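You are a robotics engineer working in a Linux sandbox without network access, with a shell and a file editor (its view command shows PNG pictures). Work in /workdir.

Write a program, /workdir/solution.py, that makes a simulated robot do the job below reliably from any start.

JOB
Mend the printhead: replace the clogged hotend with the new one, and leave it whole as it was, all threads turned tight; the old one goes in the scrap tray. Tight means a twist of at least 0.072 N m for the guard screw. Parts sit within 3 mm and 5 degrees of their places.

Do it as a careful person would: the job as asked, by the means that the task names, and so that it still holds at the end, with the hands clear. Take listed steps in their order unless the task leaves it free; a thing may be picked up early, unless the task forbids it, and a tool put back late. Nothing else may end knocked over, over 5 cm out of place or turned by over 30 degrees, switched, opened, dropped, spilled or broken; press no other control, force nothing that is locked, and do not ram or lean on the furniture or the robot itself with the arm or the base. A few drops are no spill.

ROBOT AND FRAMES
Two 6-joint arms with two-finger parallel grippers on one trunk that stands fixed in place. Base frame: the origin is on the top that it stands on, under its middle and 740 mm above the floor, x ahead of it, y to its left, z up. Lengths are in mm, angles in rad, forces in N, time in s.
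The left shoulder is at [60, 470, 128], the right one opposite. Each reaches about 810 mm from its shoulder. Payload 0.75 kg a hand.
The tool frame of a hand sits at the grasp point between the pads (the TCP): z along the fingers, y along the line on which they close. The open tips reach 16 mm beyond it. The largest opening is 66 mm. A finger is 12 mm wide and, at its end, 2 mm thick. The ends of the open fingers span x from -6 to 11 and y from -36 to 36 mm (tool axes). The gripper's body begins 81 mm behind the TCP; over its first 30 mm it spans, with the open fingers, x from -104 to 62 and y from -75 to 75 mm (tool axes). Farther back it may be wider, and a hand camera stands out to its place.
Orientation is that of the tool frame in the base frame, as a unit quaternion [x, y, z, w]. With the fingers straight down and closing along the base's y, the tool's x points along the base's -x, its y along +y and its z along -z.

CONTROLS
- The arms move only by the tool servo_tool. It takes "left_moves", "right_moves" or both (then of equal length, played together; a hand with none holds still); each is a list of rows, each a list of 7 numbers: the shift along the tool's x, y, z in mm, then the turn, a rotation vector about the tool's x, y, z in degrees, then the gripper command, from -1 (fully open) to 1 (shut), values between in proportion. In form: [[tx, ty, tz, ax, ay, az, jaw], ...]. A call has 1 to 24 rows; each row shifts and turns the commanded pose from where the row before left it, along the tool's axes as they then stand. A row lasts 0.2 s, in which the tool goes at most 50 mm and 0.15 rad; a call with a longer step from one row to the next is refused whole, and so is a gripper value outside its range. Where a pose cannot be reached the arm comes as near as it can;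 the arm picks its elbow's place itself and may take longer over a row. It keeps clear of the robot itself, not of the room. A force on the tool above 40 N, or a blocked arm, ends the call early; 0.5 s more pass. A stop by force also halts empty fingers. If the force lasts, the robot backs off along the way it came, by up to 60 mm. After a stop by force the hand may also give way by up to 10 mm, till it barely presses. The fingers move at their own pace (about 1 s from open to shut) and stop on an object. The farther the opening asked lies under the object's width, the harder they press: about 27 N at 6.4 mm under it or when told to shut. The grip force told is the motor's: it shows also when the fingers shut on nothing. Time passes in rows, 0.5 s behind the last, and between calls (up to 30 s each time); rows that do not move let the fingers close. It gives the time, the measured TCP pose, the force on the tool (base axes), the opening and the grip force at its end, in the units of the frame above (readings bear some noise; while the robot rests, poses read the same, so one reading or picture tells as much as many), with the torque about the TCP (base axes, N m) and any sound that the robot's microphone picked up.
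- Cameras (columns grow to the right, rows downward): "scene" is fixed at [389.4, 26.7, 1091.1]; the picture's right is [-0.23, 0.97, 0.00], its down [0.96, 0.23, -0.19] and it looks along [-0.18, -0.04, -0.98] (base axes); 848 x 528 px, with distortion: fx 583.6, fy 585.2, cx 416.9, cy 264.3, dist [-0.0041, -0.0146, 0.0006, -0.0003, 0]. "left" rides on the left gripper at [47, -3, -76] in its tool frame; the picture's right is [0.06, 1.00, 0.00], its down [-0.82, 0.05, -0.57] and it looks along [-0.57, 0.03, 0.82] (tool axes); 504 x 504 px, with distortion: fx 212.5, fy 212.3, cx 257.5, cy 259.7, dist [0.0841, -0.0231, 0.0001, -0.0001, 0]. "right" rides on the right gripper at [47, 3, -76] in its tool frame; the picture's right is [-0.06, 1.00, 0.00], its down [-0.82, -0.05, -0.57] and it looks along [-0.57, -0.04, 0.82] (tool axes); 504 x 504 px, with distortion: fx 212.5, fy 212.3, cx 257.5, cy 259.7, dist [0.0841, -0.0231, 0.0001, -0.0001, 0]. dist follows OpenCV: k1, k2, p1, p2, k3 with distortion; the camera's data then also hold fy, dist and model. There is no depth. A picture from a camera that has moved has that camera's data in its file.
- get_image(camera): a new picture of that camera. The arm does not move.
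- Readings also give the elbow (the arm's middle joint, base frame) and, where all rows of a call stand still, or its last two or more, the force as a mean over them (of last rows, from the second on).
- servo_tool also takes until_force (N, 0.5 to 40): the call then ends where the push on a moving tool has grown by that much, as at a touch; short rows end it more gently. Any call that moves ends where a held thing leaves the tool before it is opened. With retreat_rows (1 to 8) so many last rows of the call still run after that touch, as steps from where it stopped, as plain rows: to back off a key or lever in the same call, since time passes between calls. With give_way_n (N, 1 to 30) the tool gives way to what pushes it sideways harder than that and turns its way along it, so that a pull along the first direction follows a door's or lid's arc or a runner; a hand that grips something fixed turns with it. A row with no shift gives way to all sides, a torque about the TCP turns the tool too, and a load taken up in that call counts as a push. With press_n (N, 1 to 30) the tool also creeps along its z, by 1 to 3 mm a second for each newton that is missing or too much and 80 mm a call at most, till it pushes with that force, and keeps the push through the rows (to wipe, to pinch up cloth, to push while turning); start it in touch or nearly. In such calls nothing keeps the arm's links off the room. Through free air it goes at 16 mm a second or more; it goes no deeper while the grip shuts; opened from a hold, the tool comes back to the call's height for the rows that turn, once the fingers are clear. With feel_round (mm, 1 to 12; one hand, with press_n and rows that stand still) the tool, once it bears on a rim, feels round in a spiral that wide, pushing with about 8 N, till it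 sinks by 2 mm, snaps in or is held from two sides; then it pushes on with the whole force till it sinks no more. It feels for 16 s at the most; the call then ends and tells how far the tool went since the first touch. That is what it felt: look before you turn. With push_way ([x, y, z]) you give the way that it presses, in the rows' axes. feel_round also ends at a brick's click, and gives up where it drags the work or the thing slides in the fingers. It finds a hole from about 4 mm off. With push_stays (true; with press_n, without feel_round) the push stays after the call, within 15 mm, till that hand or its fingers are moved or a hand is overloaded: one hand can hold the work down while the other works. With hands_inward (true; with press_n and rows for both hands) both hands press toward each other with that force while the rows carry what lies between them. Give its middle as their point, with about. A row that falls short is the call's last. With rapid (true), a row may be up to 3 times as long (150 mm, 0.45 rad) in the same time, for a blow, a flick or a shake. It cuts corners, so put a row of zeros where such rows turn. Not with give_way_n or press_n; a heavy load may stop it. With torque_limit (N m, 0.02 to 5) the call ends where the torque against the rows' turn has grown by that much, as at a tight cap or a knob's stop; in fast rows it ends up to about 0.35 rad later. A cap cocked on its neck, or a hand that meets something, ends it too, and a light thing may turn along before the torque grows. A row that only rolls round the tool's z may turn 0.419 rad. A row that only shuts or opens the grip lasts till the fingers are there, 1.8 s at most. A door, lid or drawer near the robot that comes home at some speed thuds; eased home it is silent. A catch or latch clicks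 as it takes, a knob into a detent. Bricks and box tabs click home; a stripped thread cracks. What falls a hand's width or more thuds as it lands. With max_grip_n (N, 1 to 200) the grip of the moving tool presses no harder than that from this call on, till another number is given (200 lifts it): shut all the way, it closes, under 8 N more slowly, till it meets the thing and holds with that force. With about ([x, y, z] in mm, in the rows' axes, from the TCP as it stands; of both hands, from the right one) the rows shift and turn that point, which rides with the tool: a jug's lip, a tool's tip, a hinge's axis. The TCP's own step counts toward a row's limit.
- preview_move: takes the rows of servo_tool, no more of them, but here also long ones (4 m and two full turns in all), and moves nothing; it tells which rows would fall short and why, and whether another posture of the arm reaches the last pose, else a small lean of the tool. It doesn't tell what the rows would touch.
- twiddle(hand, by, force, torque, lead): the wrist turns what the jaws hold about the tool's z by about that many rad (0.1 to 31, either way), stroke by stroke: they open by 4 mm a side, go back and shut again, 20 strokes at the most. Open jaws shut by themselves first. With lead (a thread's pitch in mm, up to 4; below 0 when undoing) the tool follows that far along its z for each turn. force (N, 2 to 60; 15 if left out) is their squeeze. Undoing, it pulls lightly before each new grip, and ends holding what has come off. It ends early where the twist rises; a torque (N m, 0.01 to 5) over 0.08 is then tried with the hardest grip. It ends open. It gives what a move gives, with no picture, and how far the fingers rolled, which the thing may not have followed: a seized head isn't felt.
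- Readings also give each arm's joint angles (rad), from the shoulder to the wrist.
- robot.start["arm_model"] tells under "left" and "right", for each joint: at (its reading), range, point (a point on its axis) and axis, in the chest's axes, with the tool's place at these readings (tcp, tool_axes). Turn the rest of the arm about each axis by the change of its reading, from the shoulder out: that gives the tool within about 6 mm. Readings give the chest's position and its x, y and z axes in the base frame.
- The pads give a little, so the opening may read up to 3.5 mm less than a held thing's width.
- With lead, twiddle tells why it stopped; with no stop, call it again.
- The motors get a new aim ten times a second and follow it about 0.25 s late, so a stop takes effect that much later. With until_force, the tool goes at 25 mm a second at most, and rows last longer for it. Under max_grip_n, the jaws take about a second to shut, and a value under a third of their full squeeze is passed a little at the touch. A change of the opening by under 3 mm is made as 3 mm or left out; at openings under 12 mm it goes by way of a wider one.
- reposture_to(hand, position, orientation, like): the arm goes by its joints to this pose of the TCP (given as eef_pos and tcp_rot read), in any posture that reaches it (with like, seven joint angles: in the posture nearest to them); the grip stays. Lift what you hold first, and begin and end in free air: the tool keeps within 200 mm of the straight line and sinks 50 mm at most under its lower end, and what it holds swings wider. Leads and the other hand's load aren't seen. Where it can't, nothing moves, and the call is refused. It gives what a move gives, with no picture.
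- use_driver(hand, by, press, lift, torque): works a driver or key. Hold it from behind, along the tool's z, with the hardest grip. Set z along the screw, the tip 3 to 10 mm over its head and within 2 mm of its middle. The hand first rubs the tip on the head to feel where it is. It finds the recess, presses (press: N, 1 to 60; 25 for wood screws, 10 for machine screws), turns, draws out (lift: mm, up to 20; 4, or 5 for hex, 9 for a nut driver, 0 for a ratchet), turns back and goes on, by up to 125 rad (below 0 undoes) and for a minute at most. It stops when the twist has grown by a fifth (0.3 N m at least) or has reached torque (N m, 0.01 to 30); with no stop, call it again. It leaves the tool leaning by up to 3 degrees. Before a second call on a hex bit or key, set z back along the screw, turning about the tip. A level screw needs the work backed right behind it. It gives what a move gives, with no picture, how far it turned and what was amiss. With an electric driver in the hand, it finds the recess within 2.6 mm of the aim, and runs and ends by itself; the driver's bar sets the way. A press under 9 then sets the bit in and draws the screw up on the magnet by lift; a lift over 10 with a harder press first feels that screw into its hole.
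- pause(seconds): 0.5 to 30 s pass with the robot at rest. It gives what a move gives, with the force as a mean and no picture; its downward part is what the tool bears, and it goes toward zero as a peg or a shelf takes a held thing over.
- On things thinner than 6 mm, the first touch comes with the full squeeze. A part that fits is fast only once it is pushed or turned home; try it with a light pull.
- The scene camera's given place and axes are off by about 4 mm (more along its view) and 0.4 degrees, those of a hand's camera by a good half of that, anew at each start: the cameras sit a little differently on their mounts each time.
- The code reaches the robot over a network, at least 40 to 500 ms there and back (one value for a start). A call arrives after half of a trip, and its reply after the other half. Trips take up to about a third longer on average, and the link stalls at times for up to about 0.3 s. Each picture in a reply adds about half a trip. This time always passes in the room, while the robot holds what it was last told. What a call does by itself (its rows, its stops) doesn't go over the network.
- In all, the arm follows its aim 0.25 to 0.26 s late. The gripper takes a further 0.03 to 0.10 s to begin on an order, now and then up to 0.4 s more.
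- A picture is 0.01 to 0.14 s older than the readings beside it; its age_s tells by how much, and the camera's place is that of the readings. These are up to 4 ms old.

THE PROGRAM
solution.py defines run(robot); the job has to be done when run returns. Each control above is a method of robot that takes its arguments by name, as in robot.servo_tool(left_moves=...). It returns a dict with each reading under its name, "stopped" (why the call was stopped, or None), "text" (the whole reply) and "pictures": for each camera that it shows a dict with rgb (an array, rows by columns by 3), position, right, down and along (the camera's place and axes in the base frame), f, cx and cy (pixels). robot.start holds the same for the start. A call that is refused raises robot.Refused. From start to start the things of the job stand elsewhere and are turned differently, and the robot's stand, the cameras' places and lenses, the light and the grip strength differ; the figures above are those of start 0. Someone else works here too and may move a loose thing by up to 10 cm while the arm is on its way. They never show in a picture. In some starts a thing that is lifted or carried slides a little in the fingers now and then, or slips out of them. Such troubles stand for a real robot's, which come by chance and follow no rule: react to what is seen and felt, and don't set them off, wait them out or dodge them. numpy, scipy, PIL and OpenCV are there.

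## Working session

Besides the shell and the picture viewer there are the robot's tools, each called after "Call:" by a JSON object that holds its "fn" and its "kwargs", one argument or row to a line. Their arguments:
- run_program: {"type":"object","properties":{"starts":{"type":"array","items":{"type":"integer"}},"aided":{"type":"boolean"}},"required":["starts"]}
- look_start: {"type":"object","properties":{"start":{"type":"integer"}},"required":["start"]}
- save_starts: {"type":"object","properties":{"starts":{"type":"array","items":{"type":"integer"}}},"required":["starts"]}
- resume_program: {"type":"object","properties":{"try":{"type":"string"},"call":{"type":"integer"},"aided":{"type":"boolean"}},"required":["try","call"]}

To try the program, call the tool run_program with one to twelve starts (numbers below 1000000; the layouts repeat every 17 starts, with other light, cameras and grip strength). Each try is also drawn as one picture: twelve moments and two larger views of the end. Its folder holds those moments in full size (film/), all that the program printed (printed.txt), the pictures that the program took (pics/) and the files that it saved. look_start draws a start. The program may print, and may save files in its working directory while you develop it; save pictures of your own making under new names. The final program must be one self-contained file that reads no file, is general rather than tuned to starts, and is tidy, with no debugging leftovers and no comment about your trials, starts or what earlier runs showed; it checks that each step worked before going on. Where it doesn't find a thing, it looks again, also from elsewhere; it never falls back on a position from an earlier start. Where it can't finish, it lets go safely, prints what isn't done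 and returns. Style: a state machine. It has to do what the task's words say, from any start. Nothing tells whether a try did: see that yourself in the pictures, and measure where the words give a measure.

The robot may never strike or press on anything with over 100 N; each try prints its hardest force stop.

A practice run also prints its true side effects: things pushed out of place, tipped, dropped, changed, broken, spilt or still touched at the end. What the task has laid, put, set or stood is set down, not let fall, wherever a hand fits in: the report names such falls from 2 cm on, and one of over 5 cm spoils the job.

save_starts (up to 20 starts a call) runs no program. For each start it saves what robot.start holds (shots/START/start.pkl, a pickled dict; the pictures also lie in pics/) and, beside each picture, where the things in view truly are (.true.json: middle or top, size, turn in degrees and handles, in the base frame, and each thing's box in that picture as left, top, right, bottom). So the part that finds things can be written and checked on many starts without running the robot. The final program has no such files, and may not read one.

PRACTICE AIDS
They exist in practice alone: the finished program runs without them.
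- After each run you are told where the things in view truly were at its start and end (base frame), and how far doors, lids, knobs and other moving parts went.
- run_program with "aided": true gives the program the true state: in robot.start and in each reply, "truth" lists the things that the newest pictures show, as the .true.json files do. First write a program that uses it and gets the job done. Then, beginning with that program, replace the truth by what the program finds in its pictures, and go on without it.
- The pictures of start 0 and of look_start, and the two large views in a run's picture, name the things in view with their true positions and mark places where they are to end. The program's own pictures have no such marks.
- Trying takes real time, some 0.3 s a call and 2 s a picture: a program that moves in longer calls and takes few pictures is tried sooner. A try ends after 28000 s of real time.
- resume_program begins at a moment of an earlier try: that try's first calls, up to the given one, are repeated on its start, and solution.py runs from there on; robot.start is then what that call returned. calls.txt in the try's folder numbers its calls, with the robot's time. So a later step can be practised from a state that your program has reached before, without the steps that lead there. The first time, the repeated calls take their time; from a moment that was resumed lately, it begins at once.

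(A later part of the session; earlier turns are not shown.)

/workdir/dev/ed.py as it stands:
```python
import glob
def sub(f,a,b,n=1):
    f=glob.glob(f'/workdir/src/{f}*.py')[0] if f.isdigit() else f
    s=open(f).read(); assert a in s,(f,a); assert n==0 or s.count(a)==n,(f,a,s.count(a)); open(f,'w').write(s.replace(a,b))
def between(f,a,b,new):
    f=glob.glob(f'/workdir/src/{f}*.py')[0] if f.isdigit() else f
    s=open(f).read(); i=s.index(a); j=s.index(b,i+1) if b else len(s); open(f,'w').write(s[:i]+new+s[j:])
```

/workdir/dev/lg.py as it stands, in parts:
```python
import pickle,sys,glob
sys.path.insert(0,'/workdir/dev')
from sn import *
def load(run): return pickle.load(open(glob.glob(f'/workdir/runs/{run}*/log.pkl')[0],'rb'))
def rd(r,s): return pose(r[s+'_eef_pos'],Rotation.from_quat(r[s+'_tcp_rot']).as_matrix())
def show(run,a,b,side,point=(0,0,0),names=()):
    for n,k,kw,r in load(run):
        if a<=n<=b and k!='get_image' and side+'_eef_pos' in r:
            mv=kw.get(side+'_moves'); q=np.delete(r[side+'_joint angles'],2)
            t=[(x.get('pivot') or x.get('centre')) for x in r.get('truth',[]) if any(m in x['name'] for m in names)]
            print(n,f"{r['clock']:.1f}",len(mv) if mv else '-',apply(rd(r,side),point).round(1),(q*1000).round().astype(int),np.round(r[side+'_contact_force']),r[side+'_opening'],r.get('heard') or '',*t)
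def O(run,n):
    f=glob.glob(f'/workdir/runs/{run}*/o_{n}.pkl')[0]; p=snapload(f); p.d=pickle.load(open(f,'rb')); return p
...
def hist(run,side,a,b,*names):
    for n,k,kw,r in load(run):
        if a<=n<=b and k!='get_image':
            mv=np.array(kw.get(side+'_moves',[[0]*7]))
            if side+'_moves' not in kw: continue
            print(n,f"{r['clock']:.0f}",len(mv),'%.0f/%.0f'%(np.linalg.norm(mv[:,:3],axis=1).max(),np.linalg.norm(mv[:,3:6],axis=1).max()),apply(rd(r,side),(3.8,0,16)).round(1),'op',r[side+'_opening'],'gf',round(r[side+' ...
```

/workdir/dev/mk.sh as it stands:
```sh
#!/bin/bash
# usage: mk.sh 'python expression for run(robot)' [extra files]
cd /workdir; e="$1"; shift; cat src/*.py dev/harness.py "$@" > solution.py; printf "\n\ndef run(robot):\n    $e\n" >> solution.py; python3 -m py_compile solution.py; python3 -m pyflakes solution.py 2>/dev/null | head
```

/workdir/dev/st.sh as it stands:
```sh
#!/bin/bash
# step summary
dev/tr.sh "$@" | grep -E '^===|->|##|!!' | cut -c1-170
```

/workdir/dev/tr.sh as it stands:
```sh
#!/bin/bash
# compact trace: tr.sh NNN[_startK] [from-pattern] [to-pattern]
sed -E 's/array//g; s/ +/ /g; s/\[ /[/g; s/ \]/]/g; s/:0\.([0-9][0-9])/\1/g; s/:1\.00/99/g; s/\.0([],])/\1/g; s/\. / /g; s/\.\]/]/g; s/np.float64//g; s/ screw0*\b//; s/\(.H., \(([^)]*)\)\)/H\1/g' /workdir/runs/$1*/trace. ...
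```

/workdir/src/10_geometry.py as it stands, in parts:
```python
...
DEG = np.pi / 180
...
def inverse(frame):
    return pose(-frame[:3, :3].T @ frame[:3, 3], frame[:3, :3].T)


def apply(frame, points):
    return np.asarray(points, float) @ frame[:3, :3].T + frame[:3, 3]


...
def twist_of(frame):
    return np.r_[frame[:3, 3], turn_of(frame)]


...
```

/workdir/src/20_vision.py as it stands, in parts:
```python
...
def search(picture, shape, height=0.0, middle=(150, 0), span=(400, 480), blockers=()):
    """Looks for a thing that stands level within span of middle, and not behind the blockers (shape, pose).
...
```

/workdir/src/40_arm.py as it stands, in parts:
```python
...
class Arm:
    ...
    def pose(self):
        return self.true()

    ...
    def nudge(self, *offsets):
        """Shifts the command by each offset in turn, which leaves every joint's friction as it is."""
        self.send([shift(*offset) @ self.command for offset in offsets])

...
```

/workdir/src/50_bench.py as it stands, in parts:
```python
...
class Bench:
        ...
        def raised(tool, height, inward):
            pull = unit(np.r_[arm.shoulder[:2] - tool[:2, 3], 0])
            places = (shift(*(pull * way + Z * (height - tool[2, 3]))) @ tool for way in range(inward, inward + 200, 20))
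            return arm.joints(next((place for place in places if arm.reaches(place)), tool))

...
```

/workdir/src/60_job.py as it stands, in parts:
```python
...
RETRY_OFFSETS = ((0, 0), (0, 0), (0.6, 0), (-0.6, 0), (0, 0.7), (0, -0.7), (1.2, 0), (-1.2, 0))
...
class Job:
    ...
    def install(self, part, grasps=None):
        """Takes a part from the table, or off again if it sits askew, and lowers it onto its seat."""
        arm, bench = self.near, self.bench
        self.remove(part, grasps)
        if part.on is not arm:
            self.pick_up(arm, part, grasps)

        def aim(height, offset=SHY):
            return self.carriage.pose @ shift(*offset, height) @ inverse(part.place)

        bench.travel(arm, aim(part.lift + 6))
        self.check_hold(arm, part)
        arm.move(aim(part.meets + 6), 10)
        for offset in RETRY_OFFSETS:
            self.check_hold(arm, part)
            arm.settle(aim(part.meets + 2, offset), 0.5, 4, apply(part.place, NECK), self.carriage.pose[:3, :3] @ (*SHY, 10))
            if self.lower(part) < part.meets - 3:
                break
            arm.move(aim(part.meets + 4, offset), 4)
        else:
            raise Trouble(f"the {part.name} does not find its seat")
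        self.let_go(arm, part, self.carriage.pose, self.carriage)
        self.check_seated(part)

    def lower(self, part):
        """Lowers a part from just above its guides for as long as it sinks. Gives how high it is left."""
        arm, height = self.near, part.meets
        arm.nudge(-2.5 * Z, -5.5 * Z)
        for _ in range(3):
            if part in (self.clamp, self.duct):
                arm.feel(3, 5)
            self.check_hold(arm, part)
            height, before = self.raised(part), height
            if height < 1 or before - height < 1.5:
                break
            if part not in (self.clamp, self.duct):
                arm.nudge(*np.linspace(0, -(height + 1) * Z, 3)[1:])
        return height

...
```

```bash
cd /workdir; dev/mk.sh "harness(robot, lambda j: j.run('new_in'), resume=('063_start2',300))"
```

```text
(no output)
```

Call:
{"fn": "resume_program", "kwargs": {
  "try": "063_start2",
  "call": 300,
  "aided": true
}}

```text
start 2: the program ran to its end; ended at 763 s after 270 calls; force stops 0; side effects: none; picture: runs/065_start2/film.png
truly, at the start (base frame, mm): new hotend middle [41.0, -123.0, 11.0], turned -133.0 degrees; neck clamp middle [181.0, 70.0, 35.0], turned -90.0 degrees; fan duct middle [162.0, 70.0, 29.0], turned -90.0 degrees; small fan middle [159.0, 70.0, 49.0], turned -90.0 degrees; fan guard middle [162.0, 70.0, 53.0], turned -90.0 degrees; guard screw middle [181.0, 40.0, 54.0], turned -90.0 degrees; clogged hotend middle [156.0, 70.0, 23.0], turned -90.0 degrees; scrap tray top [68.0, -275.0, 4.0], turned -90.0 degrees; electric cross screwdriver middle [247.0, -191.0, 159.0], turned -111.0 degrees; cross screwdriver middle [276.0, -113.0, 101.0], turned -111.0 degrees; way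 bar (green end pushed in: it drives in; red: o middle [252.0, -193.0, 108.0], slid to -5.0 (shut -5.0, open 5.0); leaflet middle [482.0, 96.0, 133.0], turned -84.0 degrees; tool block middle [261.0, -151.0, 35.0], turned -111.0 degrees; printhead carriage middle [188.0, 70.0, 30.0], turned -90.0 degrees; scrap tray middle [68.0, -275.0, 13.0], turned -90.0 degrees
truly, at the end (base frame, mm): new hotend middle [157.0, 69.0, 23.0], turned -90.0 degrees; fan duct middle [163.0, 69.0, 29.0], turned -90.0 degrees; small fan middle [160.0, 69.0, 49.0], turned -90.0 degrees; fan guard middle [163.0, 69.0, 53.0], turned -90.0 degrees; guard screw middle [181.0, 100.0, 54.0], turned -22.0 degrees; clogged hotend middle [67.0, -270.0, 15.0], turned -31.0 degrees; scrap tray top [66.0, -273.0, 4.0], turned -90.0 degrees; electric cross screwdriver middle [246.0, -193.0, 159.0], turned -109.0 degrees; way bar (green end pushed in: it drives in; red: o middle [251.0, -194.0, 108.0], slid to -5.0 (shut -5.0, open 5.0); cross screwdriver middle [276.0, -113.0, 101.0], turned -111.0 degrees; electric cross screwdriver shaft middle [247.0, -191.0, 55.0], turned to 5464.9 degrees (shut 0.0, open 360.0); scrap tray middle [66.0, -273.0, 13.0], turned -90.0 degrees; screw block middle [48.0, 240.0, 7.0], turned -90.0 degrees; tool block middle [262.0, -151.0, 35.0], turned -111.0 degrees; printhead carriage middle [188.0, 70.0, 30.0], turned -90.0 degrees
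truly, parts that move: way bar (green end pushed in: it drives in; red: o slides from -5 (shut) to 5 (open) mm: -5 at the start, -5 to 5 on the way, -5 at the end; electric cross screwdriver shaft turns from 0 (shut) to 360 (open) degrees: 9839.8 at the start, 5384.1 to 9984.8 on the way, 5464.9 at the end
Done: the new hotend is in, the guard screws are tight, and the clogged hotend lies in the scrap tray.
t 762.5 calls 570
```

```bash
cd /workdir && dev/st.sh 065 | cut -c1-150 | head -60
```

```text
=== new_in call 300 t=0
 -> lower 6.408408942546586
 -> lower 6.44889836458033
 -> lower 6.5376248750527495
 -> lower 1.699431295188127
=== clamp_on call 351 t=461
[370] !! None stopped in row 2 (left hand): it sank and bears again, or is held from two sides; the commanded pose is now the measured one
 -> lower -0.3022251417194539
=== duct_on call 376 t=495
[395] !! None stopped in row 2 (left hand): it sank and bears again, or is held from two sides; the commanded pose is now the measured one
 -> lower 0.24483052940705363
=== guard_on call 401 t=527
 -> lower 2.6590099564628744 [([181, 100, 58], 108, 0), ([181, 40, 58], -108, 0)]
 -> [((5.0), 'loose'), ((3.4), 'loose')] [([181, 100, 58], 108, 0), ([181, 40, 58], -108, 0)]
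=== tighten call 427 t=554
=== take_driver call 427 t=554
[450] !! click None
 -> set_bit False bit 4.8
 -> draw_bit None [([181, 100, 58], 108, 0), ([181, 40, 58], -162, 0)] bit 9.5
 -> set_bit True bit 4.6
[494] !! click None
 -> run_driver True bit -0.3
 -> draw_bit None [([181, 100, 58], 108, 0), ([181, 40, 54], 122, 0)] bit 5.6
 -> set_bit True bit 7.1
[522] !! click None
 -> run_driver True bit 0.6
 -> draw_bit None [([181, 100, 54], -22, 0), ([181, 40, 54], 124, 0)] bit 6.4
[537] !! click None
=== stow_driver call 542 t=719
 -> [((-0.7), 'tight'), ((-0.6), 'tight')] [([181, 100, 54], -22, 0), ([181, 40, 54], 124, 0)]
=== finish call 560 t=746
=== scrap call 567 t=756
[570] ## Done: the new hotend is in, the guard screws are tight, and the clogged hotend lies in the scrap tray.
=== end call 570 t=762
[570] ## t 762.5 calls 570
```

View /workdir/runs/065_start2/film.png

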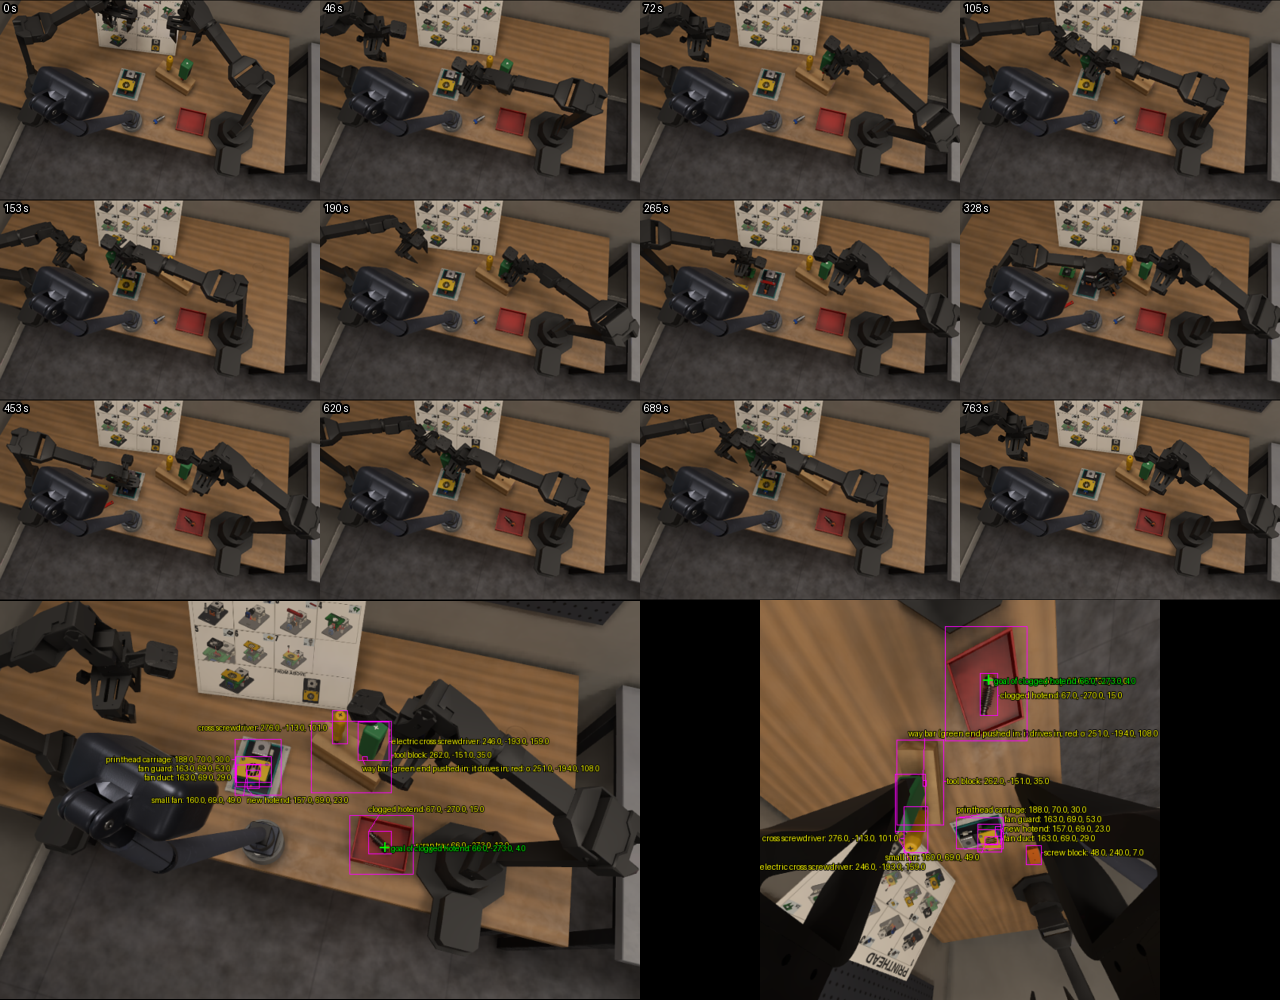

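```bash
cd /workdir && cat > dev/hs.py <<'E'
import sys,re,os; sys.path.insert(0,'/workdir/dev')
from lg import *
for run in sorted(glob.glob('/workdir/runs/'+sys.argv[1]+'*')):
    name=os.path.basename(run)
    if not os.path.exists(run+'/log.pkl'): continue
    L=open(run+'/trace.txt').read().split('\n'); log={n:r for n,k,kw,r in load(name)}
    on=False
    for l in L:
        if '> lower new' in l: on=True; print('--')
        elif on and ' obs ' in l:
            n=int(l[1:l.index(']')]); p=O(name,n); P=p.d['placed']; C=inverse(P['carriage']); rel=C@P['new hotend']; t=C@p.d['tool']
            tr={x['name']:x for x in p.d['truth'] or []}; h,c=tr.get('new hotend'),tr.get('printhead carriage')
            print(name[4:],n,'neck',(apply(rel,(-7,0,23))-(-7,0,23)).round(1),(twist_of(rel)[3:]/DEG).round(1),'tip',apply(t,(3.8,0,16)).round(1),'up36',apply(t,(3.8,0,-20)).round(1)[:2],np.round(log[n-1].get(p.d['side']+'_contact_force',0)), h and c and (np.array(h['centre'])-c['centre']+(31.5,0,7),h['yaw']-c['yaw'],h['tilt']))
        elif '-> lower' in l: on=False
E
python3 dev/hs.py 065 | sed 's/array//; s/  */ /g' | cut -c1-170; cat > /tmp/h.py <<'E'
import sys; sys.path.insert(0,'/workdir/dev')
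from lg import *
hist('065','left',312,351,'new hotend')
E
python3 /tmp/h.py | cut -c1-120
```

```text
--
start2 321 neck [0.3 0.4 6.4] [ 0. -0.2 0.1] tip [-29.2 0.2 22.8] up36 [-34.5 0.1] [-2. 2. 8.] (([0.5, 0. , 6. ]), 0.0, 1)
--
start2 328 neck [0.6 0.2 6.4] [-0.3 -0. 0.2] tip [-28.9 0. 22.7] up36 [-34. 0.1] [-1. -0. 8.] (([0.5, 0. , 6. ]), 0.0, 1)
--
start2 335 neck [1.4 0.3 6.5] [-0.3 -0.5 0.3] tip [-28.1 0. 22.7] up36 [-33.2 0.1] [-2. 1. 8.] (([1.5, 0. , 6. ]), 0.0, 2)
--
start2 342 neck [0.2 0.4 3.4] [-0.2 -0.1 0.1] tip [-29.4 0.2 19.6] up36 [-34.3 0.3] [ 0. -1. 3.] (([0.5, 0. , 3. ]), 0.0, 1)
start2 344 neck [0.2 0.2 1.7] [-0.2 -0.3 -0.1] tip [-29.3 0.1 17.9] up36 [-34.2 0.1] [-2. 2. 8.] (([0.5, 0. , 1. ]), 0.0, 2)
start2 346 neck [ 0.3 -0.1 1.7] [-0.2 -0.7 0. ] tip [-29.4 -0.2 17.6] up36 [-34.2 -0.2] [-1. 1. 14.] (([0.5, 0. , 1. ]), 0.0, 2)
313 428 10 23/1 [153.6  65.7  80.9] op 20.8 gf 33 [  2 -11  -2]   (156, 69, 87, -90, 3)
315 430 5 16/1 [153.   66.2  34.2] op 20.8 gf 33 [ 1 -2  3]   (156, 69, 40, -89, 4)
317 431 4 13/4 [156.8  66.8  25.5] op 20.8 gf 33 [-1 -2  3]   (159, 70, 31, -90, 1)
318 433 4 27/2 [155.4  67.4  25.2] op 20.8 gf 33 [ 0 -1  4]   (158, 71, 31, -90, 1)
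319 434 4 27/2 [154.2  66.4  26.7] op 20.8 gf 33 [-2 -1  3]   (157, 70, 33, -90, 1)
320 435 2 3/0 [154.6  66.5  22.8] op 20.8 gf 33 [-2  2  8]   (157, 70, 29, -90, 1)
322 436 2 17/2 [153.9  66.2  26.5] op 20.8 gf 33 [ 0  0 -6]   (157, 69, 33, -90, 1)
324 438 4 22/2 [156.8  66.8  26.7] op 20.8 gf 33 [-2 -1  3]   (159, 70, 33, -90, 1)
325 439 4 27/2 [155.1  66.7  26. ] op 20.8 gf 33 [-1 -2  3]   (158, 70, 32, -90, 1)
326 441 4 27/2 [154.5  66.   25.9] op 20.8 gf 33 [-1  0  4]   (157, 69, 32, -90, 1)
327 442 2 3/0 [154.7  66.3  22.9] op 20.8 gf 33 [-1  0  8]   (157, 70, 29, -90, 1)
329 443 2 19/2 [154.   66.   28.3] op 20.8 gf 33 [ 0 -2 -5]   (157, 69, 34, -90, 1)
331 445 4 22/2 [156.8  66.9  26.7] op 20.8 gf 34 [-2 -2  3]   (159, 70, 33, -90, 2)
332 446 4 27/2 [156.2  67.   24.8] op 20.8 gf 33 [-1 -2  3]   (159, 70, 31, -90, 1)
333 448 4 27/2 [155.1  65.9  26.1] op 20.8 gf 32 [-1 -1  2]   (158, 69, 32, -90, 2)
334 448 2 3/0 [155.5  66.3  22.7] op 20.8 gf 33 [-2  1  8]   (158, 70, 29, -90, 2)
336 450 2 19/2 [156.8  67.3  26.8] op 20.8 gf 33 [-1  0 -6]   (159, 71, 33, -90, 1)
338 451 4 22/2 [156.1  66.6  26.6] op 20.8 gf 32 [-1 -1  3]   (159, 70, 33, -90, 1)
339 453 4 27/2 [154.5  66.6  26.9] op 20.8 gf 32 [-1 -1  3]   (157, 70, 33, -90, 1)
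340 454 4 26/2 [153.6  65.9  25.8] op 20.8 gf 34 [ 0 -1  3]   (156, 69, 32, -90, 1)
341 455 2 3/0 [154.1  66.6  19.9] op 20.8 gf 33 [ 0 -1  3]   (157, 70, 26, -90, 1)
343 456 2 2/0 [154.4  66.5  18.1] op 20.8 gf 33 [-2  2  8]   (157, 70, 24, -90, 2)
345 458 2 1/0 [154.4  66.3  17.8] op 20.8 gf 33 [-1  1 14]   (157, 70, 24, -90, 2)
347 459 1 7/1 [154.4  66.2  17.8] op 20.8 gf 33 [ 0 -6  5]   (157, 69, 24, -90, 2)
348 460 2 0/0 [154.2  66.6  16.8] op 38.0 gf 0 [-1 -4  2]   (157, 69, 24, -90, 2)
349 461 4 22/2 [154.   66.7  61.8] op 38.0 gf 0 [-1  0 -6]   (157, 69, 24, -90, 2)
```

```bash
cd /workdir && cat > /tmp/e.py <<'E'
import sys; sys.path.insert(0,'/workdir/dev')
from ed import *
sub('60','''        arm.nudge(-2.5 * Z, -5.5 * Z)
        for _ in range(3):
''','''        arm.nudge(-2.5 * Z, -5.5 * Z)
        for _ in range(4):
            if part is self.new and self.raised(part) > 5:
                arm.nudge(0.7 * self.carriage.pose[:3, 0])
        for _ in range(3):
''')
sub('60','''        """Lowers a part from just above its guides for as long as it sinks. Gives how high it is left."""
''','''        """Lowers a part from just above its guides for as long as it sinks. Gives how high it is left.

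        The hotend comes down a little short of its place, and slides on till its groove drops over the saddle.
        """
''')
sub('60','''        for offset in RETRY_OFFSETS:
''','''        for offset in np.subtract(RETRY_OFFSETS, (0.9 * (part is self.new), 0)):
''')
E
python3 /tmp/e.py; dev/mk.sh "harness(robot, lambda j: j.run())"
```

```text
(no output)
```

Call:
{"fn": "run_program", "kwargs": {
  "starts": [0,4,5,11],
  "aided": true
}}

```text
start 0: the program ran to its end; ended at 800 s after 668 calls; force stops 0; side effects: none; picture: runs/066_start0/film.png
truly, at the start (base frame, mm): new hotend middle [114.0, -13.0, 11.0], turned 167.0 degrees; fan duct middle [138.0, -170.0, 29.0], turned 90.0 degrees; small fan middle [141.0, -170.0, 49.0], turned 90.0 degrees; fan guard middle [138.0, -170.0, 53.0], turned 90.0 degrees; guard screw middle [119.0, -200.0, 54.0], turned 90.0 degrees; guard screw middle [119.0, -140.0, 54.0], turned 90.0 degrees; clogged hotend middle [144.0, -170.0, 23.0], turned 90.0 degrees; scrap tray top [232.0, 175.0, 4.0], turned 90.0 degrees; screw block middle [252.0, -340.0, 7.0], turned 90.0 degrees; scrap tray middle [232.0, 175.0, 13.0], turned 90.0 degrees; electric cross screwdriver middle [81.0, 223.0, 159.0], turned 66.0 degrees; printhead carriage middle [112.0, -170.0, 30.0], turned 90.0 degrees
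truly, at the end (base frame, mm): new hotend middle [144.0, -169.0, 23.0], turned 93.0 degrees; neck clamp middle [119.0, -170.0, 35.0], turned 91.0 degrees; fan duct middle [138.0, -170.0, 29.0], turned 90.0 degrees; small fan middle [141.0, -170.0, 49.0], turned 91.0 degrees; fan guard middle [138.0, -169.0, 56.0], turned 92.0 degrees; guard screw middle [119.0, -200.0, 59.0], turned -89.0 degrees; guard screw middle [119.0, -140.0, 58.0], turned -147.0 degrees; clogged hotend middle [227.0, 174.0, 15.0], turned -179.0 degrees; scrap tray top [224.0, 175.0, 4.0], turned 90.0 degrees; electric cross screwdriver middle [84.0, 221.0, 159.0], turned 52.0 degrees; way bar (green end pushed in: it drives in; red: o middle [79.0, 225.0, 109.0], slid to -5.0 (shut -5.0, open 5.0); cross screwdriver middle [48.0, 147.0, 101.0], turned 66.0 degrees; electric cross screwdriver shaft middle [82.0, 222.0, 55.0], turned to 8403.4 degrees (shut 0.0, open 360.0); tool block middle [64.0, 184.0, 35.0], turned 66.0 degrees; printhead carriage middle [112.0, -170.0, 30.0], turned 90.0 degrees; scrap tray middle [224.0, 175.0, 13.0], turned 90.0 degrees
truly, parts that move: way bar (green end pushed in: it drives in; red: o slides from -5 (shut) to 5 (open) mm: -5 at the start, -5 to -5 on the way, -5 at the end; electric cross screwdriver shaft turns from 0 (shut) to 360 (open) degrees: -0 at the start, -0 to 8403.4 on the way, 8403.4 at the end
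Trouble: the clogged hotend is not where it was
Trouble: the clogged hotend is not where it was
Trouble: the clogged hotend is not where it was
Trouble: the clogged hotend is not where it was
Trouble: the clogged hotend is not where it was
Trouble: the fan guard does not sit right
Trouble: the fan guard does not sit right
Trouble: the fan guard does not sit right
Trouble: the fan guard does not sit right
Trouble: the fan guard does not sit right
Trouble: the fan guard does not sit right
Not done: guard_on, tighten, finish
t 799.9 calls 668

start 4: the program ran to its end; ended at 108 s after 91 calls; force stops 0; side effects: none; picture: runs/066_start4/film.png
truly, at the start (base frame, mm): new hotend middle [107.0, 31.0, 11.0], turned 20.0 degrees; neck clamp middle [81.0, 170.0, 35.0], turned -90.0 degrees; fan duct middle [62.0, 170.0, 29.0], turned -90.0 degrees; small fan middle [59.0, 170.0, 49.0], turned -90.0 degrees; fan guard middle [62.0, 170.0, 53.0], turned -90.0 degrees; guard screw middle [81.0, 200.0, 54.0], turned -90.0 degrees; guard screw middle [81.0, 140.0, 54.0], turned -90.0 degrees; clogged hotend middle [56.0, 170.0, 23.0], turned -90.0 degrees; scrap tray top [34.0, -134.0, 4.0], turned -15.0 degrees; leaflet middle [298.0, 226.0, 133.0], turned -85.0 degrees; printhead carriage middle [88.0, 170.0, 30.0], turned -90.0 degrees; electric cross screwdriver middle [195.0, -162.0, 159.0], turned -92.0 degrees; way bar (green end pushed in: it drives in; red: o middle [200.0, -162.0, 108.0], slid to -5.0 (shut -5.0, open 5.0); screw block middle [-52.0, 340.0, 7.0], turned -90.0 degrees; electric cross screwdriver shaft middle [195.0, -162.0, 55.0], turned to -0.0 degrees (shut 0.0, open 360.0); tool block middle [196.0, -120.0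, 35.0], turned -92.0 degrees
truly, at the end (base frame, mm): new hotend middle [107.0, 31.0, 11.0], turned 20.0 degrees; neck clamp middle [81.0, 170.0, 35.0], turned -90.0 degrees; fan duct middle [62.0, 170.0, 29.0], turned -90.0 degrees; small fan middle [59.0, 170.0, 49.0], turned -90.0 degrees; fan guard middle [62.0, 170.0, 53.0], turned -90.0 degrees; guard screw middle [81.0, 200.0, 54.0], turned -90.0 degrees; guard screw middle [81.0, 140.0, 54.0], turned -90.0 degrees; clogged hotend middle [56.0, 170.0, 23.0], turned -90.0 degrees; scrap tray top [34.0, -134.0, 4.0], turned -15.0 degrees; electric cross screwdriver middle [195.0, -162.0, 159.0], turned -92.0 degrees; way bar (green end pushed in: it drives in; red: o middle [200.0, -162.0, 108.0], slid to -5.0 (shut -5.0, open 5.0); cross screwdriver middle [197.0, -79.0, 101.0], turned -92.0 degrees; electric cross screwdriver shaft middle [195.0, -162.0, 55.0], turned to -0.0 degrees (shut 0.0, open 360.0); tool block middle [196.0, -120.0, 35.0], turned -92.0 degrees; scrap tray middle [34.0, -134.0, 13.0], turned -15.0 degrees
truly, parts that move: way bar (green end pushed in: it drives in; red: o slides from -5 (shut) to 5 (open) mm: -5 at the start, -5 to -5 on the way, -5 at the end; electric cross screwdriver shaft turns from 0 (shut) to 360 (open) degrees: -0 at the start, -0 to -0 on the way, -0 at the end
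Trouble: the left camera does not show the printhead
Trouble: the left hand has no clear way
Trouble: the left hand has no clear way
Trouble: the left hand has no clear way
Trouble: the left hand has no clear way
Trouble: the left hand has no clear way
Not done: calibrate, unscrew, guard_off, duct_off, clamp_off, old_out, scrap, fetch_new, new_in, clamp_on, duct_on, guard_on, tighten, finish
t 107.6 calls 91

start 5: the program ran to its end; ended at 120 s after 89 calls; force stops 0; side effects: none; picture: runs/066_start5/film.png
truly, at the start (base frame, mm): new hotend middle [142.0, -125.0, 11.0], turned 83.0 degrees; fan duct middle [162.0, 70.0, 29.0], turned -90.0 degrees; small fan middle [159.0, 70.0, 49.0], turned -90.0 degrees; fan guard middle [162.0, 70.0, 53.0], turned -90.0 degrees; guard screw middle [181.0, 100.0, 54.0], turned -90.0 degrees; guard screw middle [181.0, 40.0, 54.0], turned -90.0 degrees; clogged hotend middle [156.0, 70.0, 23.0], turned -90.0 degrees; scrap tray top [68.0, -275.0, 4.0], turned -90.0 degrees; electric cross screwdriver middle [338.0, -288.0, 159.0], turned -12.0 degrees; cross screwdriver middle [286.0, -221.0, 101.0], turned -53.0 degrees; way bar (green end pushed in: it drives in; red: o middle [338.0, -284.0, 108.0], slid to -5.0 (shut -5.0, open 5.0); leaflet middle [491.0, 71.0, 133.0], turned -92.0 degrees; tool block middle [311.0, -256.0, 35.0], turned -53.0 degrees; printhead carriage middle [188.0, 70.0, 30.0], turned -90.0 degrees; scrap tray middle [68.0, -275.0, 13.0], turned -90.0 degrees; screw block middle [48.0, 240.0, 7.0], turned -90.0 degrees
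truly, at the end (base frame, mm): new hotend middle [142.0, -125.0, 11.0], turned 83.0 degrees; fan duct middle [162.0, 70.0, 29.0], turned -90.0 degrees; small fan middle [159.0, 70.0, 49.0], turned -90.0 degrees; fan guard middle [162.0, 70.0, 53.0], turned -90.0 degrees; guard screw middle [181.0, 100.0, 54.0], turned -90.0 degrees; guard screw middle [181.0, 40.0, 54.0], turned -90.0 degrees; clogged hotend middle [156.0, 70.0, 23.0], turned -90.0 degrees; scrap tray top [68.0, -275.0, 4.0], turned -90.0 degrees; cross screwdriver middle [286.0, -221.0, 101.0], turned -53.0 degrees; electric cross screwdriver middle [338.0, -288.0, 159.0], turned -12.0 degrees; way bar (green end pushed in: it drives in; red: o middle [338.0, -284.0, 108.0], slid to -5.0 (shut -5.0, open 5.0); scrap tray middle [68.0, -275.0, 13.0], turned -90.0 degrees; screw block middle [48.0, 240.0, 7.0], turned -90.0 degrees; tool block middle [311.0, -256.0, 35.0], turned -53.0 degrees; electric cross screwdriver shaft middle [337.0, -290.0, 55.0], turned to -0.0 degrees (shut 0.0, open 360.0); printhead carriage middle [188.0, 70.0, 30.0], turned -90.0 degrees
truly, parts that move: way bar (green end pushed in: it drives in; red: o slides from -5 (shut) to 5 (open) mm: -5 at the start, -5 to -5 on the way, -5 at the end; electric cross screwdriver shaft turns from 0 (shut) to 360 (open) degrees: -0 at the start, -0 to -0 on the way, -0 at the end
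Trouble: the right hand has no clear way
Trouble: the right hand has no clear way
Trouble: the right hand has no clear way
Trouble: the right hand has no clear way
Trouble: the right hand has no clear way
Trouble: the right hand has no clear way
Not done: unscrew, guard_off, duct_off, clamp_off, old_out, scrap, fetch_new, new_in, clamp_on, duct_on, guard_on, tighten, finish
t 120.0 calls 89

start 11: the program ran to its end; ended at 749 s after 579 calls; force stops 0; side effects: none; picture: runs/066_start11/film.png
truly, at the start (base frame, mm): new hotend middle [158.0, -55.0, 11.0], turned 68.0 degrees; neck clamp middle [131.0, 70.0, 35.0], turned -90.0 degrees; fan duct middle [112.0, 70.0, 29.0], turned -90.0 degrees; small fan middle [109.0, 70.0, 49.0], turned -90.0 degrees; fan guard middle [112.0, 70.0, 53.0], turned -90.0 degrees; guard screw middle [131.0, 100.0, 54.0], turned -90.0 degrees; guard screw middle [131.0, 40.0, 54.0], turned -90.0 degrees; clogged hotend middle [106.0, 70.0, 23.0], turned -90.0 degrees; scrap tray top [81.0, -241.0, 4.0], turned -46.0 degrees; leaflet middle [439.0, 102.0, 133.0], turned -83.0 degrees; cross screwdriver middle [248.0, -239.0, 101.0], turned -101.0 degrees; electric cross screwdriver middle [233.0, -321.0, 159.0], turned -101.0 degrees; tool block middle [240.0, -280.0, 35.0], turned -101.0 degrees; printhead carriage middle [138.0, 70.0, 30.0], turned -90.0 degrees; scrap tray middle [81.0, -241.0, 13.0], turned -46.0 degrees; screw block middle [-2.0, 240.0, 7.0], turned -90.0 degrees
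truly, at the end (base frame, mm): new hotend middle [106.0, 71.0, 23.0], turned -91.0 degrees; neck clamp middle [131.0, 70.0, 35.0], turned -90.0 degrees; fan duct middle [112.0, 70.0, 29.0], turned -90.0 degrees; small fan middle [109.0, 70.0, 49.0], turned -90.0 degrees; fan guard middle [114.0, 70.0, 57.0], turned -93.0 degrees; guard screw middle [135.0, 98.0, 59.0], turned 178.0 degrees; guard screw middle [131.0, 40.0, 58.0], turned 102.0 degrees; clogged hotend middle [81.0, -232.0, 15.0], turned -16.0 degrees; scrap tray top [81.0, -240.0, 4.0], turned -46.0 degrees; electric cross screwdriver middle [230.0, -323.0, 159.0], turned -101.0 degrees; cross screwdriver middle [248.0, -239.0, 101.0], turned -101.0 degrees; way bar (green end pushed in: it drives in; red: o middle [236.0, -323.0, 109.0], slid to -5.0 (shut -5.0, open 5.0); tool block middle [240.0, -280.0, 35.0], turned -101.0 degrees; scrap tray middle [81.0, -240.0, 13.0], turned -46.0 degrees; screw block middle [-2.0, 240.0, 7.0], turned -90.0 degrees; printhead carriage middle [138.0, 70.0, 30.0], turned -90.0 degrees
truly, parts that move: electric cross screwdriver shaft turns from 0 (shut) to 360 (open) degrees: -0 at the start, -0 to 10506.6 on the way, 10506.6 at the end; way bar (green end pushed in: it drives in; red: o slides from -5 (shut) to 5 (open) mm: -5 at the start, -5 to -5 on the way, -5 at the end
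Trouble: the fan guard does not sit right
Trouble: the fan guard does not sit right
Trouble: the fan guard does not sit right
Trouble: the fan guard does not sit right
Trouble: the fan guard does not sit right
Trouble: the fan guard does not sit right
Not done: guard_on, tighten, finish
t 748.8 calls 579
```

```bash
cd /workdir && cat > /tmp/h.py <<'E'
import sys,re; sys.path.insert(0,'/workdir/dev')
from lg import *
for run,side in (('066_start0','right'),('066_start11','left')):
    L=open(f'/workdir/runs/{run}/trace.txt').read()
    n=int(re.search(r'=== guard_on call (\d+)',L)[1]); print(run,n)
    hist(run,side,n+6,n+50,'fan guard','guard screw')
E
python3 /tmp/h.py | sed 's/  */ /g; s/, /,/g' | cut -c1-150 | head -70
```

```text
066_start0 431
437 582 2 2/0 [ 120.1 -312.6 2.4] op 65.9 gf 0 [-1 2 5] (120,-314,3,90,0) (100,-344,7,-91,0) (101,-284,7,-83,0)
438 584 2 0/0 [ 120.1 -312.7 2. ] op 51.1 gf 27 [-2 -2 7] (121,-314,3,90,0) (101,-344,7,-90,0) (103,-283,7,-84,20)
439 585 3 21/2 [ 120.6 -312.5 40.1] op 51.1 gf 27 [ 0 -1 -6] (122,-313,41,90,0) (102,-343,41,-90,0) (103,-283,41,-81,0)
441 588 8 25/1 [ 138.6 -170. 77.8] op 51.1 gf 27 [-1 -8 -1] (139,-170,78,90,2) (120,-200,79,-90,2) (121,-141,77,-80,2)
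443 589 2 12/1 [ 140.2 -169. 65.9] op 51.1 gf 27 [0 3 3] (141,-170,67,91,0) (121,-199,67,-90,0) (123,-140,67,-80,0)
445 591 4 19/2 [ 138.4 -170.1 59.7] op 51.1 gf 26 [1 0 3] (139,-171,60,90,1) (119,-200,61,-90,1) (121,-141,61,-81,1)
446 592 4 26/2 [ 138.2 -167.5 62.5] op 51.1 gf 28 [2 1 3] (139,-168,63,90,0) (119,-198,63,-89,0) (120,-138,63,-81,0)
447 594 4 24/2 [ 138.6 -166.7 62.3] op 51.1 gf 27 [2 1 4] (139,-168,63,90,1) (120,-197,64,-89,1) (120,-137,63,-81,1)
448 595 4 24/2 [ 137.9 -167.9 61.6] op 51.1 gf 26 [2 1 4] (139,-169,62,90,0) (119,-198,63,-89,0) (119,-138,63,-81,0)
449 596 2 3/0 [ 137.7 -168.4 56.6] op 51.1 gf 27 [ 2 -1 6] (138,-169,57,90,0) (119,-200,58,-84,0) (119,-140,58,-81,0)
451 597 2 2/0 [ 137.7 -168.3 56.3] op 51.1 gf 27 [ 0 -1 16] (138,-169,57,90,0) (119,-200,58,-84,0) (119,-140,58,-81,0)
453 598 1 4/0 [ 137.7 -168.4 56.5] op 51.1 gf 27 [-1 -6 5] (138,-169,57,90,0) (119,-200,58,-84,0) (119,-140,58,-81,0)
454 600 2 0/0 [ 137.8 -168.2 56.5] op 65.9 gf 0 [0 0 0] (138,-169,57,90,0) (119,-200,58,-84,0) (119,-140,58,-81,0)
455 602 4 21/2 [ 138.1 -169.1 99. ] op 65.9 gf 0 [ 1 -1 -6] (138,-169,57,90,0) (119,-200,58,-84,0) (119,-140,58,-81,0)
459 604 1 2/0 [ 138.7 -168.6 99.7] op 65.9 gf 0 [-1 -2 -3] (138,-169,57,90,0) (119,-200,58,-84,0) (119,-140,58,-81,0)
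460 605 2 0/0 [ 138.7 -168.4 99.9] op 65.9 gf 0 [ 0 -3 -4] (138,-169,57,90,0) (119,-200,58,-84,0) (119,-140,58,-81,0)
463 609 9 28/3 [ 123.2 -255.2 316.8] op 65.9 gf 0 [ 1 -1 -5] (138,-169,57,90,0) (119,-200,58,-84,0) (119,-140,58,-81,0)
467 614 9 37/3 [ 139. -171.7 101.7] op 65.9 gf 0 [1 1 5] (138,-169,57,90,0) (119,-200,58,-84,0) (119,-140,58,-81,0)
469 615 2 15/1 [ 138.5 -169.5 73. ] op 65.9 gf 0 [1 2 5] (138,-169,57,90,0) (119,-200,58,-84,0) (119,-140,58,-81,0)
471 617 4 7/1 [ 138.8 -169.1 56.9] op 65.9 gf 0 [0 3 3] (138,-169,57,90,0) (119,-200,58,-84,0) (119,-140,58,-81,0)
472 618 2 0/0 [ 138.6 -168.9 56.6] op 51.1 gf 27 [ 0 -1 6] (139,-169,57,90,0) (119,-200,58,-84,0) (119,-140,58,-81,0)
473 619 2 14/2 [ 138.4 -170. 58.8] op 51.1 gf 27 [-1 -3 -8] (139,-170,59,90,0) (119,-201,60,-84,0) (119,-141,60,-81,1)
475 620 3 2/0 [ 137.4 -168.6 65.1] op 51.1 gf 26 [ 1 -2 -6] (138,-169,66,90,0) (118,-199,66,-85,0) (118,-139,66,-83,0)
476 622 3 3/0 [ 138.1 -168.1 69.7] op 51.1 gf 27 [-1 0 -7] (139,-168,70,90,0) (119,-198,71,-85,0) (119,-139,70,-82,0)
478 623 1 7/0 [ 138.1 -168.4 75.2] op 51.1 gf 26 [ 0 -1 -6] (139,-168,76,90,0) (119,-198,76,-85,0) (119,-139,76,-82,0)
480 624 1 7/0 [ 141. -168.1 79.5] op 51.1 gf 27 [-2 -1 -6] (142,-168,80,91,1) (122,-199,80,-84,1) (122,-139,80,-82,1)
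066_start11 330
336 486 4 22/2 [ 91.2 204.9 4.7] op 66.0 gf 0 [-2 -2 3] (92,206,3,-90,0) (111,236,7,-168,0) (111,176,7,106,0)
337 487 2 2/0 [ 91.3 205.4 1. ] op 66.0 gf 0 [ 1 -2 3] (92,206,3,-90,0) (111,236,7,-168,0) (111,176,7,106,0)
338 488 2 0/0 [ 90.4 205.5 0.3] op 51.0 gf 23 [0 0 5] (92,206,3,-90,0) (111,236,7,-168,0) (111,176,7,106,0)
339 490 3 21/2 [ 90.5 206.2 34.9] op 51.0 gf 23 [ 1 0 -6] (92,207,38,-90,0) (111,236,38,-168,0) (111,176,38,107,0)
341 492 8 24/1 [109.3 69.9 76.4] op 51.0 gf 23 [-2 9 -1] (111,71,79,-91,0) (130,100,79,-168,0) (130,40,79,106,0)
343 494 2 12/1 [109.9 68.4 63. ] op 51.0 gf 23 [-1 -2 4] (111,69,66,-90,0) (130,99,66,-168,0) (131,38,66,107,0)
345 496 4 20/2 [112.6 69.6 59.8] op 51.0 gf 23 [-1 -2 4] (114,70,63,-90,0) (133,100,63,-167,0) (133,40,63,107,0)
346 497 4 27/2 [111.1 68.1 60.4] op 51.0 gf 23 [ 0 -2 4] (113,69,63,-90,0) (132,98,63,-167,0) (132,38,63,107,0)
347 498 4 25/2 [110. 69.8 59.2] op 51.0 gf 23 [ 0 -2 4] (111,70,62,-90,0) (130,100,62,-168,0) (131,40,62,107,0)
348 500 4 26/2 [110.2 68. 59.3] op 51.0 gf 23 [ 0 -2 5] (112,69,62,-90,0) (131,98,62,-168,0) (131,38,62,107,0)
349 501 2 3/0 [110.3 68.4 54.8] op 51.0 gf 22 [ 0 -2 5] (112,69,58,-90,0) (131,100,58,-168,0) (131,40,58,109,0)
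351 502 2 2/0 [110.6 68.3 54.1] op 51.0 gf 23 [-1 -3 13] (112,69,57,-90,1) (131,100,58,-168,0) (131,40,58,109,0)
353 504 1 4/0 [110.7 68.8 53.5] op 51.0 gf 23 [-1 3 3] (112,69,56,-90,2) (131,100,58,-168,0) (131,40,58,109,0)
354 505 2 0/0 [110.8 69. 53.4] op 66.0 gf 0 [ 0 -3 2] (112,69,56,-90,3) (131,100,58,-168,0) (131,40,58,109,0)
355 506 4 21/1 [111.3 69.2 96. ] op 66.0 gf 0 [-1 1 -5] (112,69,56,-90,3) (131,100,58,-168,0) (131,40,58,109,0)
358 508 1 2/0 [111.8 68.9 97.2] op 66.0 gf 0 [-1 0 -4] (112,69,56,-90,3) (131,100,58,-168,0) (131,40,58,109,0)
360 510 2 0/0 [111.9 68.7 97.6] op 66.0 gf 0 [ 0 -1 -3] (112,69,56,-90,3) (131,100,58,-168,0) (131,40,58,109,0)
363 514 11 29/2 [124.7 252.8 314.8] op 66.0 gf 0 [-1 1 -6] (112,69,56,-90,3) (131,100,58,-168,0) (131,40,58,109,0)
367 520 11 32/3 [108.7 69.7 96.8] op 66.0 gf 0 [0 1 2] (112,69,56,-90,3) (131,100,58,-168,0) (131,40,58,109,0)
369 521 2 15/0 [108.9 66.2 69.9] op 66.0 gf 0 [ 0 -2 4] (112,69,56,-90,3) (131,100,58,-168,0) (131,40,58,109,0)
371 523 4 8/1 [109.5 68.3 53.1] op 66.0 gf 0 [-1 -2 4] (112,69,56,-90,3) (131,100,58,-168,0) (131,40,58,109,0)
372 524 4 23/2 [110.2 68.8 54.2] op 66.0 gf 0 [ 0 -2 3] (112,69,56,-90,3) (131,100,58,-168,0) (131,40,58,109,0)
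373 526 4 22/2 [111.1 67.6 54.2] op 66.0 gf 0 [ 0 -2 4] (112,69,56,-90,3) (131,100,58,-168,0) (131,40,58,109,0)
374 528 2 0/0 [110.9 67.2 53.2] op 51.0 gf 23 [ 1 -6 6] (112,69,56,-90,4) (131,100,58,-168,0) (131,40,58,109,0)
375 529 2 14/2 [110.7 67.3 56.3] op 51.0 gf 23 [ 0 3 -5] (112,69,59,-90,3) (130,100,61,-171,4) (131,40,58,109,0)
376 530 3 2/0 [110.7 67.4 60.5] op 51.0 gf 22 [ 0 0 -5] (112,69,63,-90,3) (130,100,65,-171,3) (131,40,61,109,3)
377 531 3 2/0 [110.7 67.7 64.2] op 51.0 gf 23 [ 0 1 -7] (112,70,67,-90,3) (130,101,68,-171,3) (131,40,65,109,3)
379 532 2 5/0 [110.6 67.4 71.2] op 51.0 gf 22 [ 0 1 -7] (112,69,74,-90,3) (130,100,75,-171,3) (131,40,72,109,3)
```

```bash
cd /workdir && dev/tr.sh 066_start0 "=== old_out" "=== fetch_new" | grep -vE "spot (tool|electric|fan|neck|new)|back_off|look_round" | cut -c1-160 | head -50; echo; dev/tr.sh 066_start4 | cut -c1-200 | head -32
```

```text
=== old_out call 205 t=280
[205] t=280 > map_room
[210] t=284 > remove clogged hotend 
[210] t=284 > take right clogged hotend 
[212] obs r [-0 0.9 0.2 -0.2 -0.1 0] print92 carri88 hoten30
[214] obs r [0.1 0.1 0.2 -0 0 0.1] print89 carri86 hoten39 est[147.2 -170.2 22.9] true[144 -170 23] y88.8/90.0 t0.2/0 H[-29.1, -0 , 27.9]
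[220] t=298 > draw_off clogged hotend
[224] obs r [0.1 -0 0.4 0.1 -0 -0.1] print84 carri85 hoten62 est[147.6 -169.2 31.4] true[145 -169 35] y88.8/90.0 t1.9/0 H[-29.3, -1.3, 36.3]
 -> draw_off True
[225] t=303 > hand_over clogged hotend right left 
[225] t=303 > free_spot right clogged hotend 
[225] t=303 > lay right clogged hotend 
[229] t=309 > let_go right clogged hotend 
[233] obs r - hoten79 est[213.7 -42.8 8.6] true[211 -43 11] y88.9/89.0 t0.1/0 H[-94.1, -128.3, 13.6]
=== scrap call 233 t=312
[234] t=316 > pick_up left clogged hotend
[234] t=316 > take left clogged hotend 
[236] obs l - hoten77 est[213.1 -46.1 7.9] true[211 -43 11] y89.1/89.0 t0.2/0 H[-93.6, -125 , 12.9]
[238] obs l - hoten61 est[213.4 -45.5 8] true[211 -43 11] y89.0/89.0 t0.3/0 H[-93.9, -125.5, 13]
[245] t=331 > place_in_tray
[247] obs l - tray98 est[232 175.2 10.8] true[232 175 13] y-180.0/90.0 t0.1/0
[247] t=334 > lay left clogged hotend 
[251] t=339 > let_go left clogged hotend 
[256] obs l - tray99 est[224.7 175.8 10.7] true[224 175 13] y179.9/90.0 t0.1/0
[258] obs l - hoten49 est[227.3 157.4 16] true[227 174 15] y174.7/-179.0 t0.0/0
[258] spot clogged hotend (([229., 141]), -90) est[229.2 172.6 11] true[227 174 15] y-179.6/-179.0 t0.0/0
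[258] obs l - hoten43 est[229.2 172.6 11] true[227 174 15] y-179.6/-179.0 t0.0/0
[258] ## Trouble: the clogged hotend is not where it was
=== recover call 258 t=346
[267] spot scrap tray (([225., 176]), -90) est[224.7 175.8 10.7] true[224 175 13] y179.9/90.0 t0.1/0
[267] spot clogged hotend (([231., 141]), -88) est[230.2 173.3 11] true[227 174 15] y-178.3/-179.0 t0.0/0
=== scrap call 267 t=355
[269] obs l - hoten44 est[230.2 173.3 11] true[227 174 15] y-178.3/-179.0 t0.0/0
[269] spot clogged hotend (([230., 141]), -89) est[229.3 172.6 11] true[227 174 15] y-179.3/-179.0 t0.0/0
[269] obs l - hoten44 est[229.3 172.6 11] true[227 174 15] y-179.3/-179.0 t0.0/0
[269] ## Trouble: the clogged hotend is not where it was
=== recover call 269 t=362
[278] spot scrap tray (([225., 176]), -90) est[224.7 175.8 10.7] true[224 175 13] y179.9/90.0 t0.1/0
[278] spot clogged hotend (([231., 142]), -89) est[229.8 173.8 11] true[227 174 15] y-178.6/-179.0 t0.0/0
=== scrap call 278 t=370
[280] obs l - hoten37 est[229.8 173.8 11] true[227 174 15] y-178.6/-179.0 t0.0/0
[280] spot clogged hotend (([229., 140]), -89) est[229.2 172.4 11] true[227 174 15] y-179.5/-179.0 t0.0/0
[280] obs l - hoten39 est[229.2 172.4 11] true[227 174 15] y-179.5/-179.0 t0.0/0
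[280] ## Trouble: the clogged hotend is not where it was
=== recover call 280 t=378
[289] spot scrap tray (([225., 176]), -90) est[224.7 175.8 10.7] true[224 175 13] y179.9/90.0 t0.1/0
[289] spot clogged hotend (([230., 141]), -90) est[230.2 172.8 11] true[227 174 15] y-179.5/-179.0 t0.0/0
=== scrap call 289 t=386
[291] obs l - hoten46 est[228.1 155.4 11.6] true[227 174 15] y177.3/-179.0 t0.1/0
[291] spot clogged hotend (([230., 141]), -89) est[229.3 172.6 11] true[227 174 15] y-179.2/-179.0 t0.0/0

=== survey call 0 t=0
[0] t=0 > rise left
[3] t=9 > rise right
[6] spot printhead (([82., 180]), 0) 
[9] spot leaflet (([467., 213]), 177) 
[9] spot tool block (([182., -146]), -3) est[184.1 -103.3 35] true[196 -120 35] y-92.6/-92.0 t0.0/0
[9] spot electric driver (([184., -155]), -179) est[184 -154.8 6] true[194 -162 6] y91.3/None t0.0/[0.01, 0, 1]
[9] spot scrap tray (([24., -112]), -17) est[24 -112 13] true[34 -134 13] y-106.8/-15.0 t0.0/0
[9] spot new hotend (([84., 74]), 113) est[96.2 44.6 11] true[107 31 11] y23.1/20.0 t0.0/0
=== calibrate call 9 t=16
[9] t=16 > learn_arm left 
[15] obs l - 
[18] obs l - 
[20] obs l - 
[23] obs l - 
[23] ## Trouble: the left camera does not show the printhead
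=== recover call 23 t=39
[25] t=41 > back_off left
[26] t=42 > back_off right
[27] t=43 > look_round 
[32] spot tool block (([183., -146]), -2) est[184.7 -103.3 35] true[196 -120 35] y-92.3/-92.0 t0.0/0
[32] spot electric driver (([185., -155]), -179) est[184.8 -155.2 6] true[194 -162 6] y91.3/None t0.0/[0.01, 0, 1]
[32] spot scrap tray (([24., -112]), -17) est[24.1 -112.1 13] true[34 -134 13] y-106.7/-15.0 t0.0/0
[32] spot new hotend (([69., 64]), 118) est[84 35.7 11] true[107 31 11] y27.8/20.0 t0.0/0
=== calibrate call 32 t=47
[32] t=47 > learn_arm left 
[36] obs l - 
[36] ## Trouble: the left hand has no clear way
=== recover call 36 t=56
[38] t=58 > back_off left
[39] t=59 > back_off right
[40] t=60 > look_round 
```

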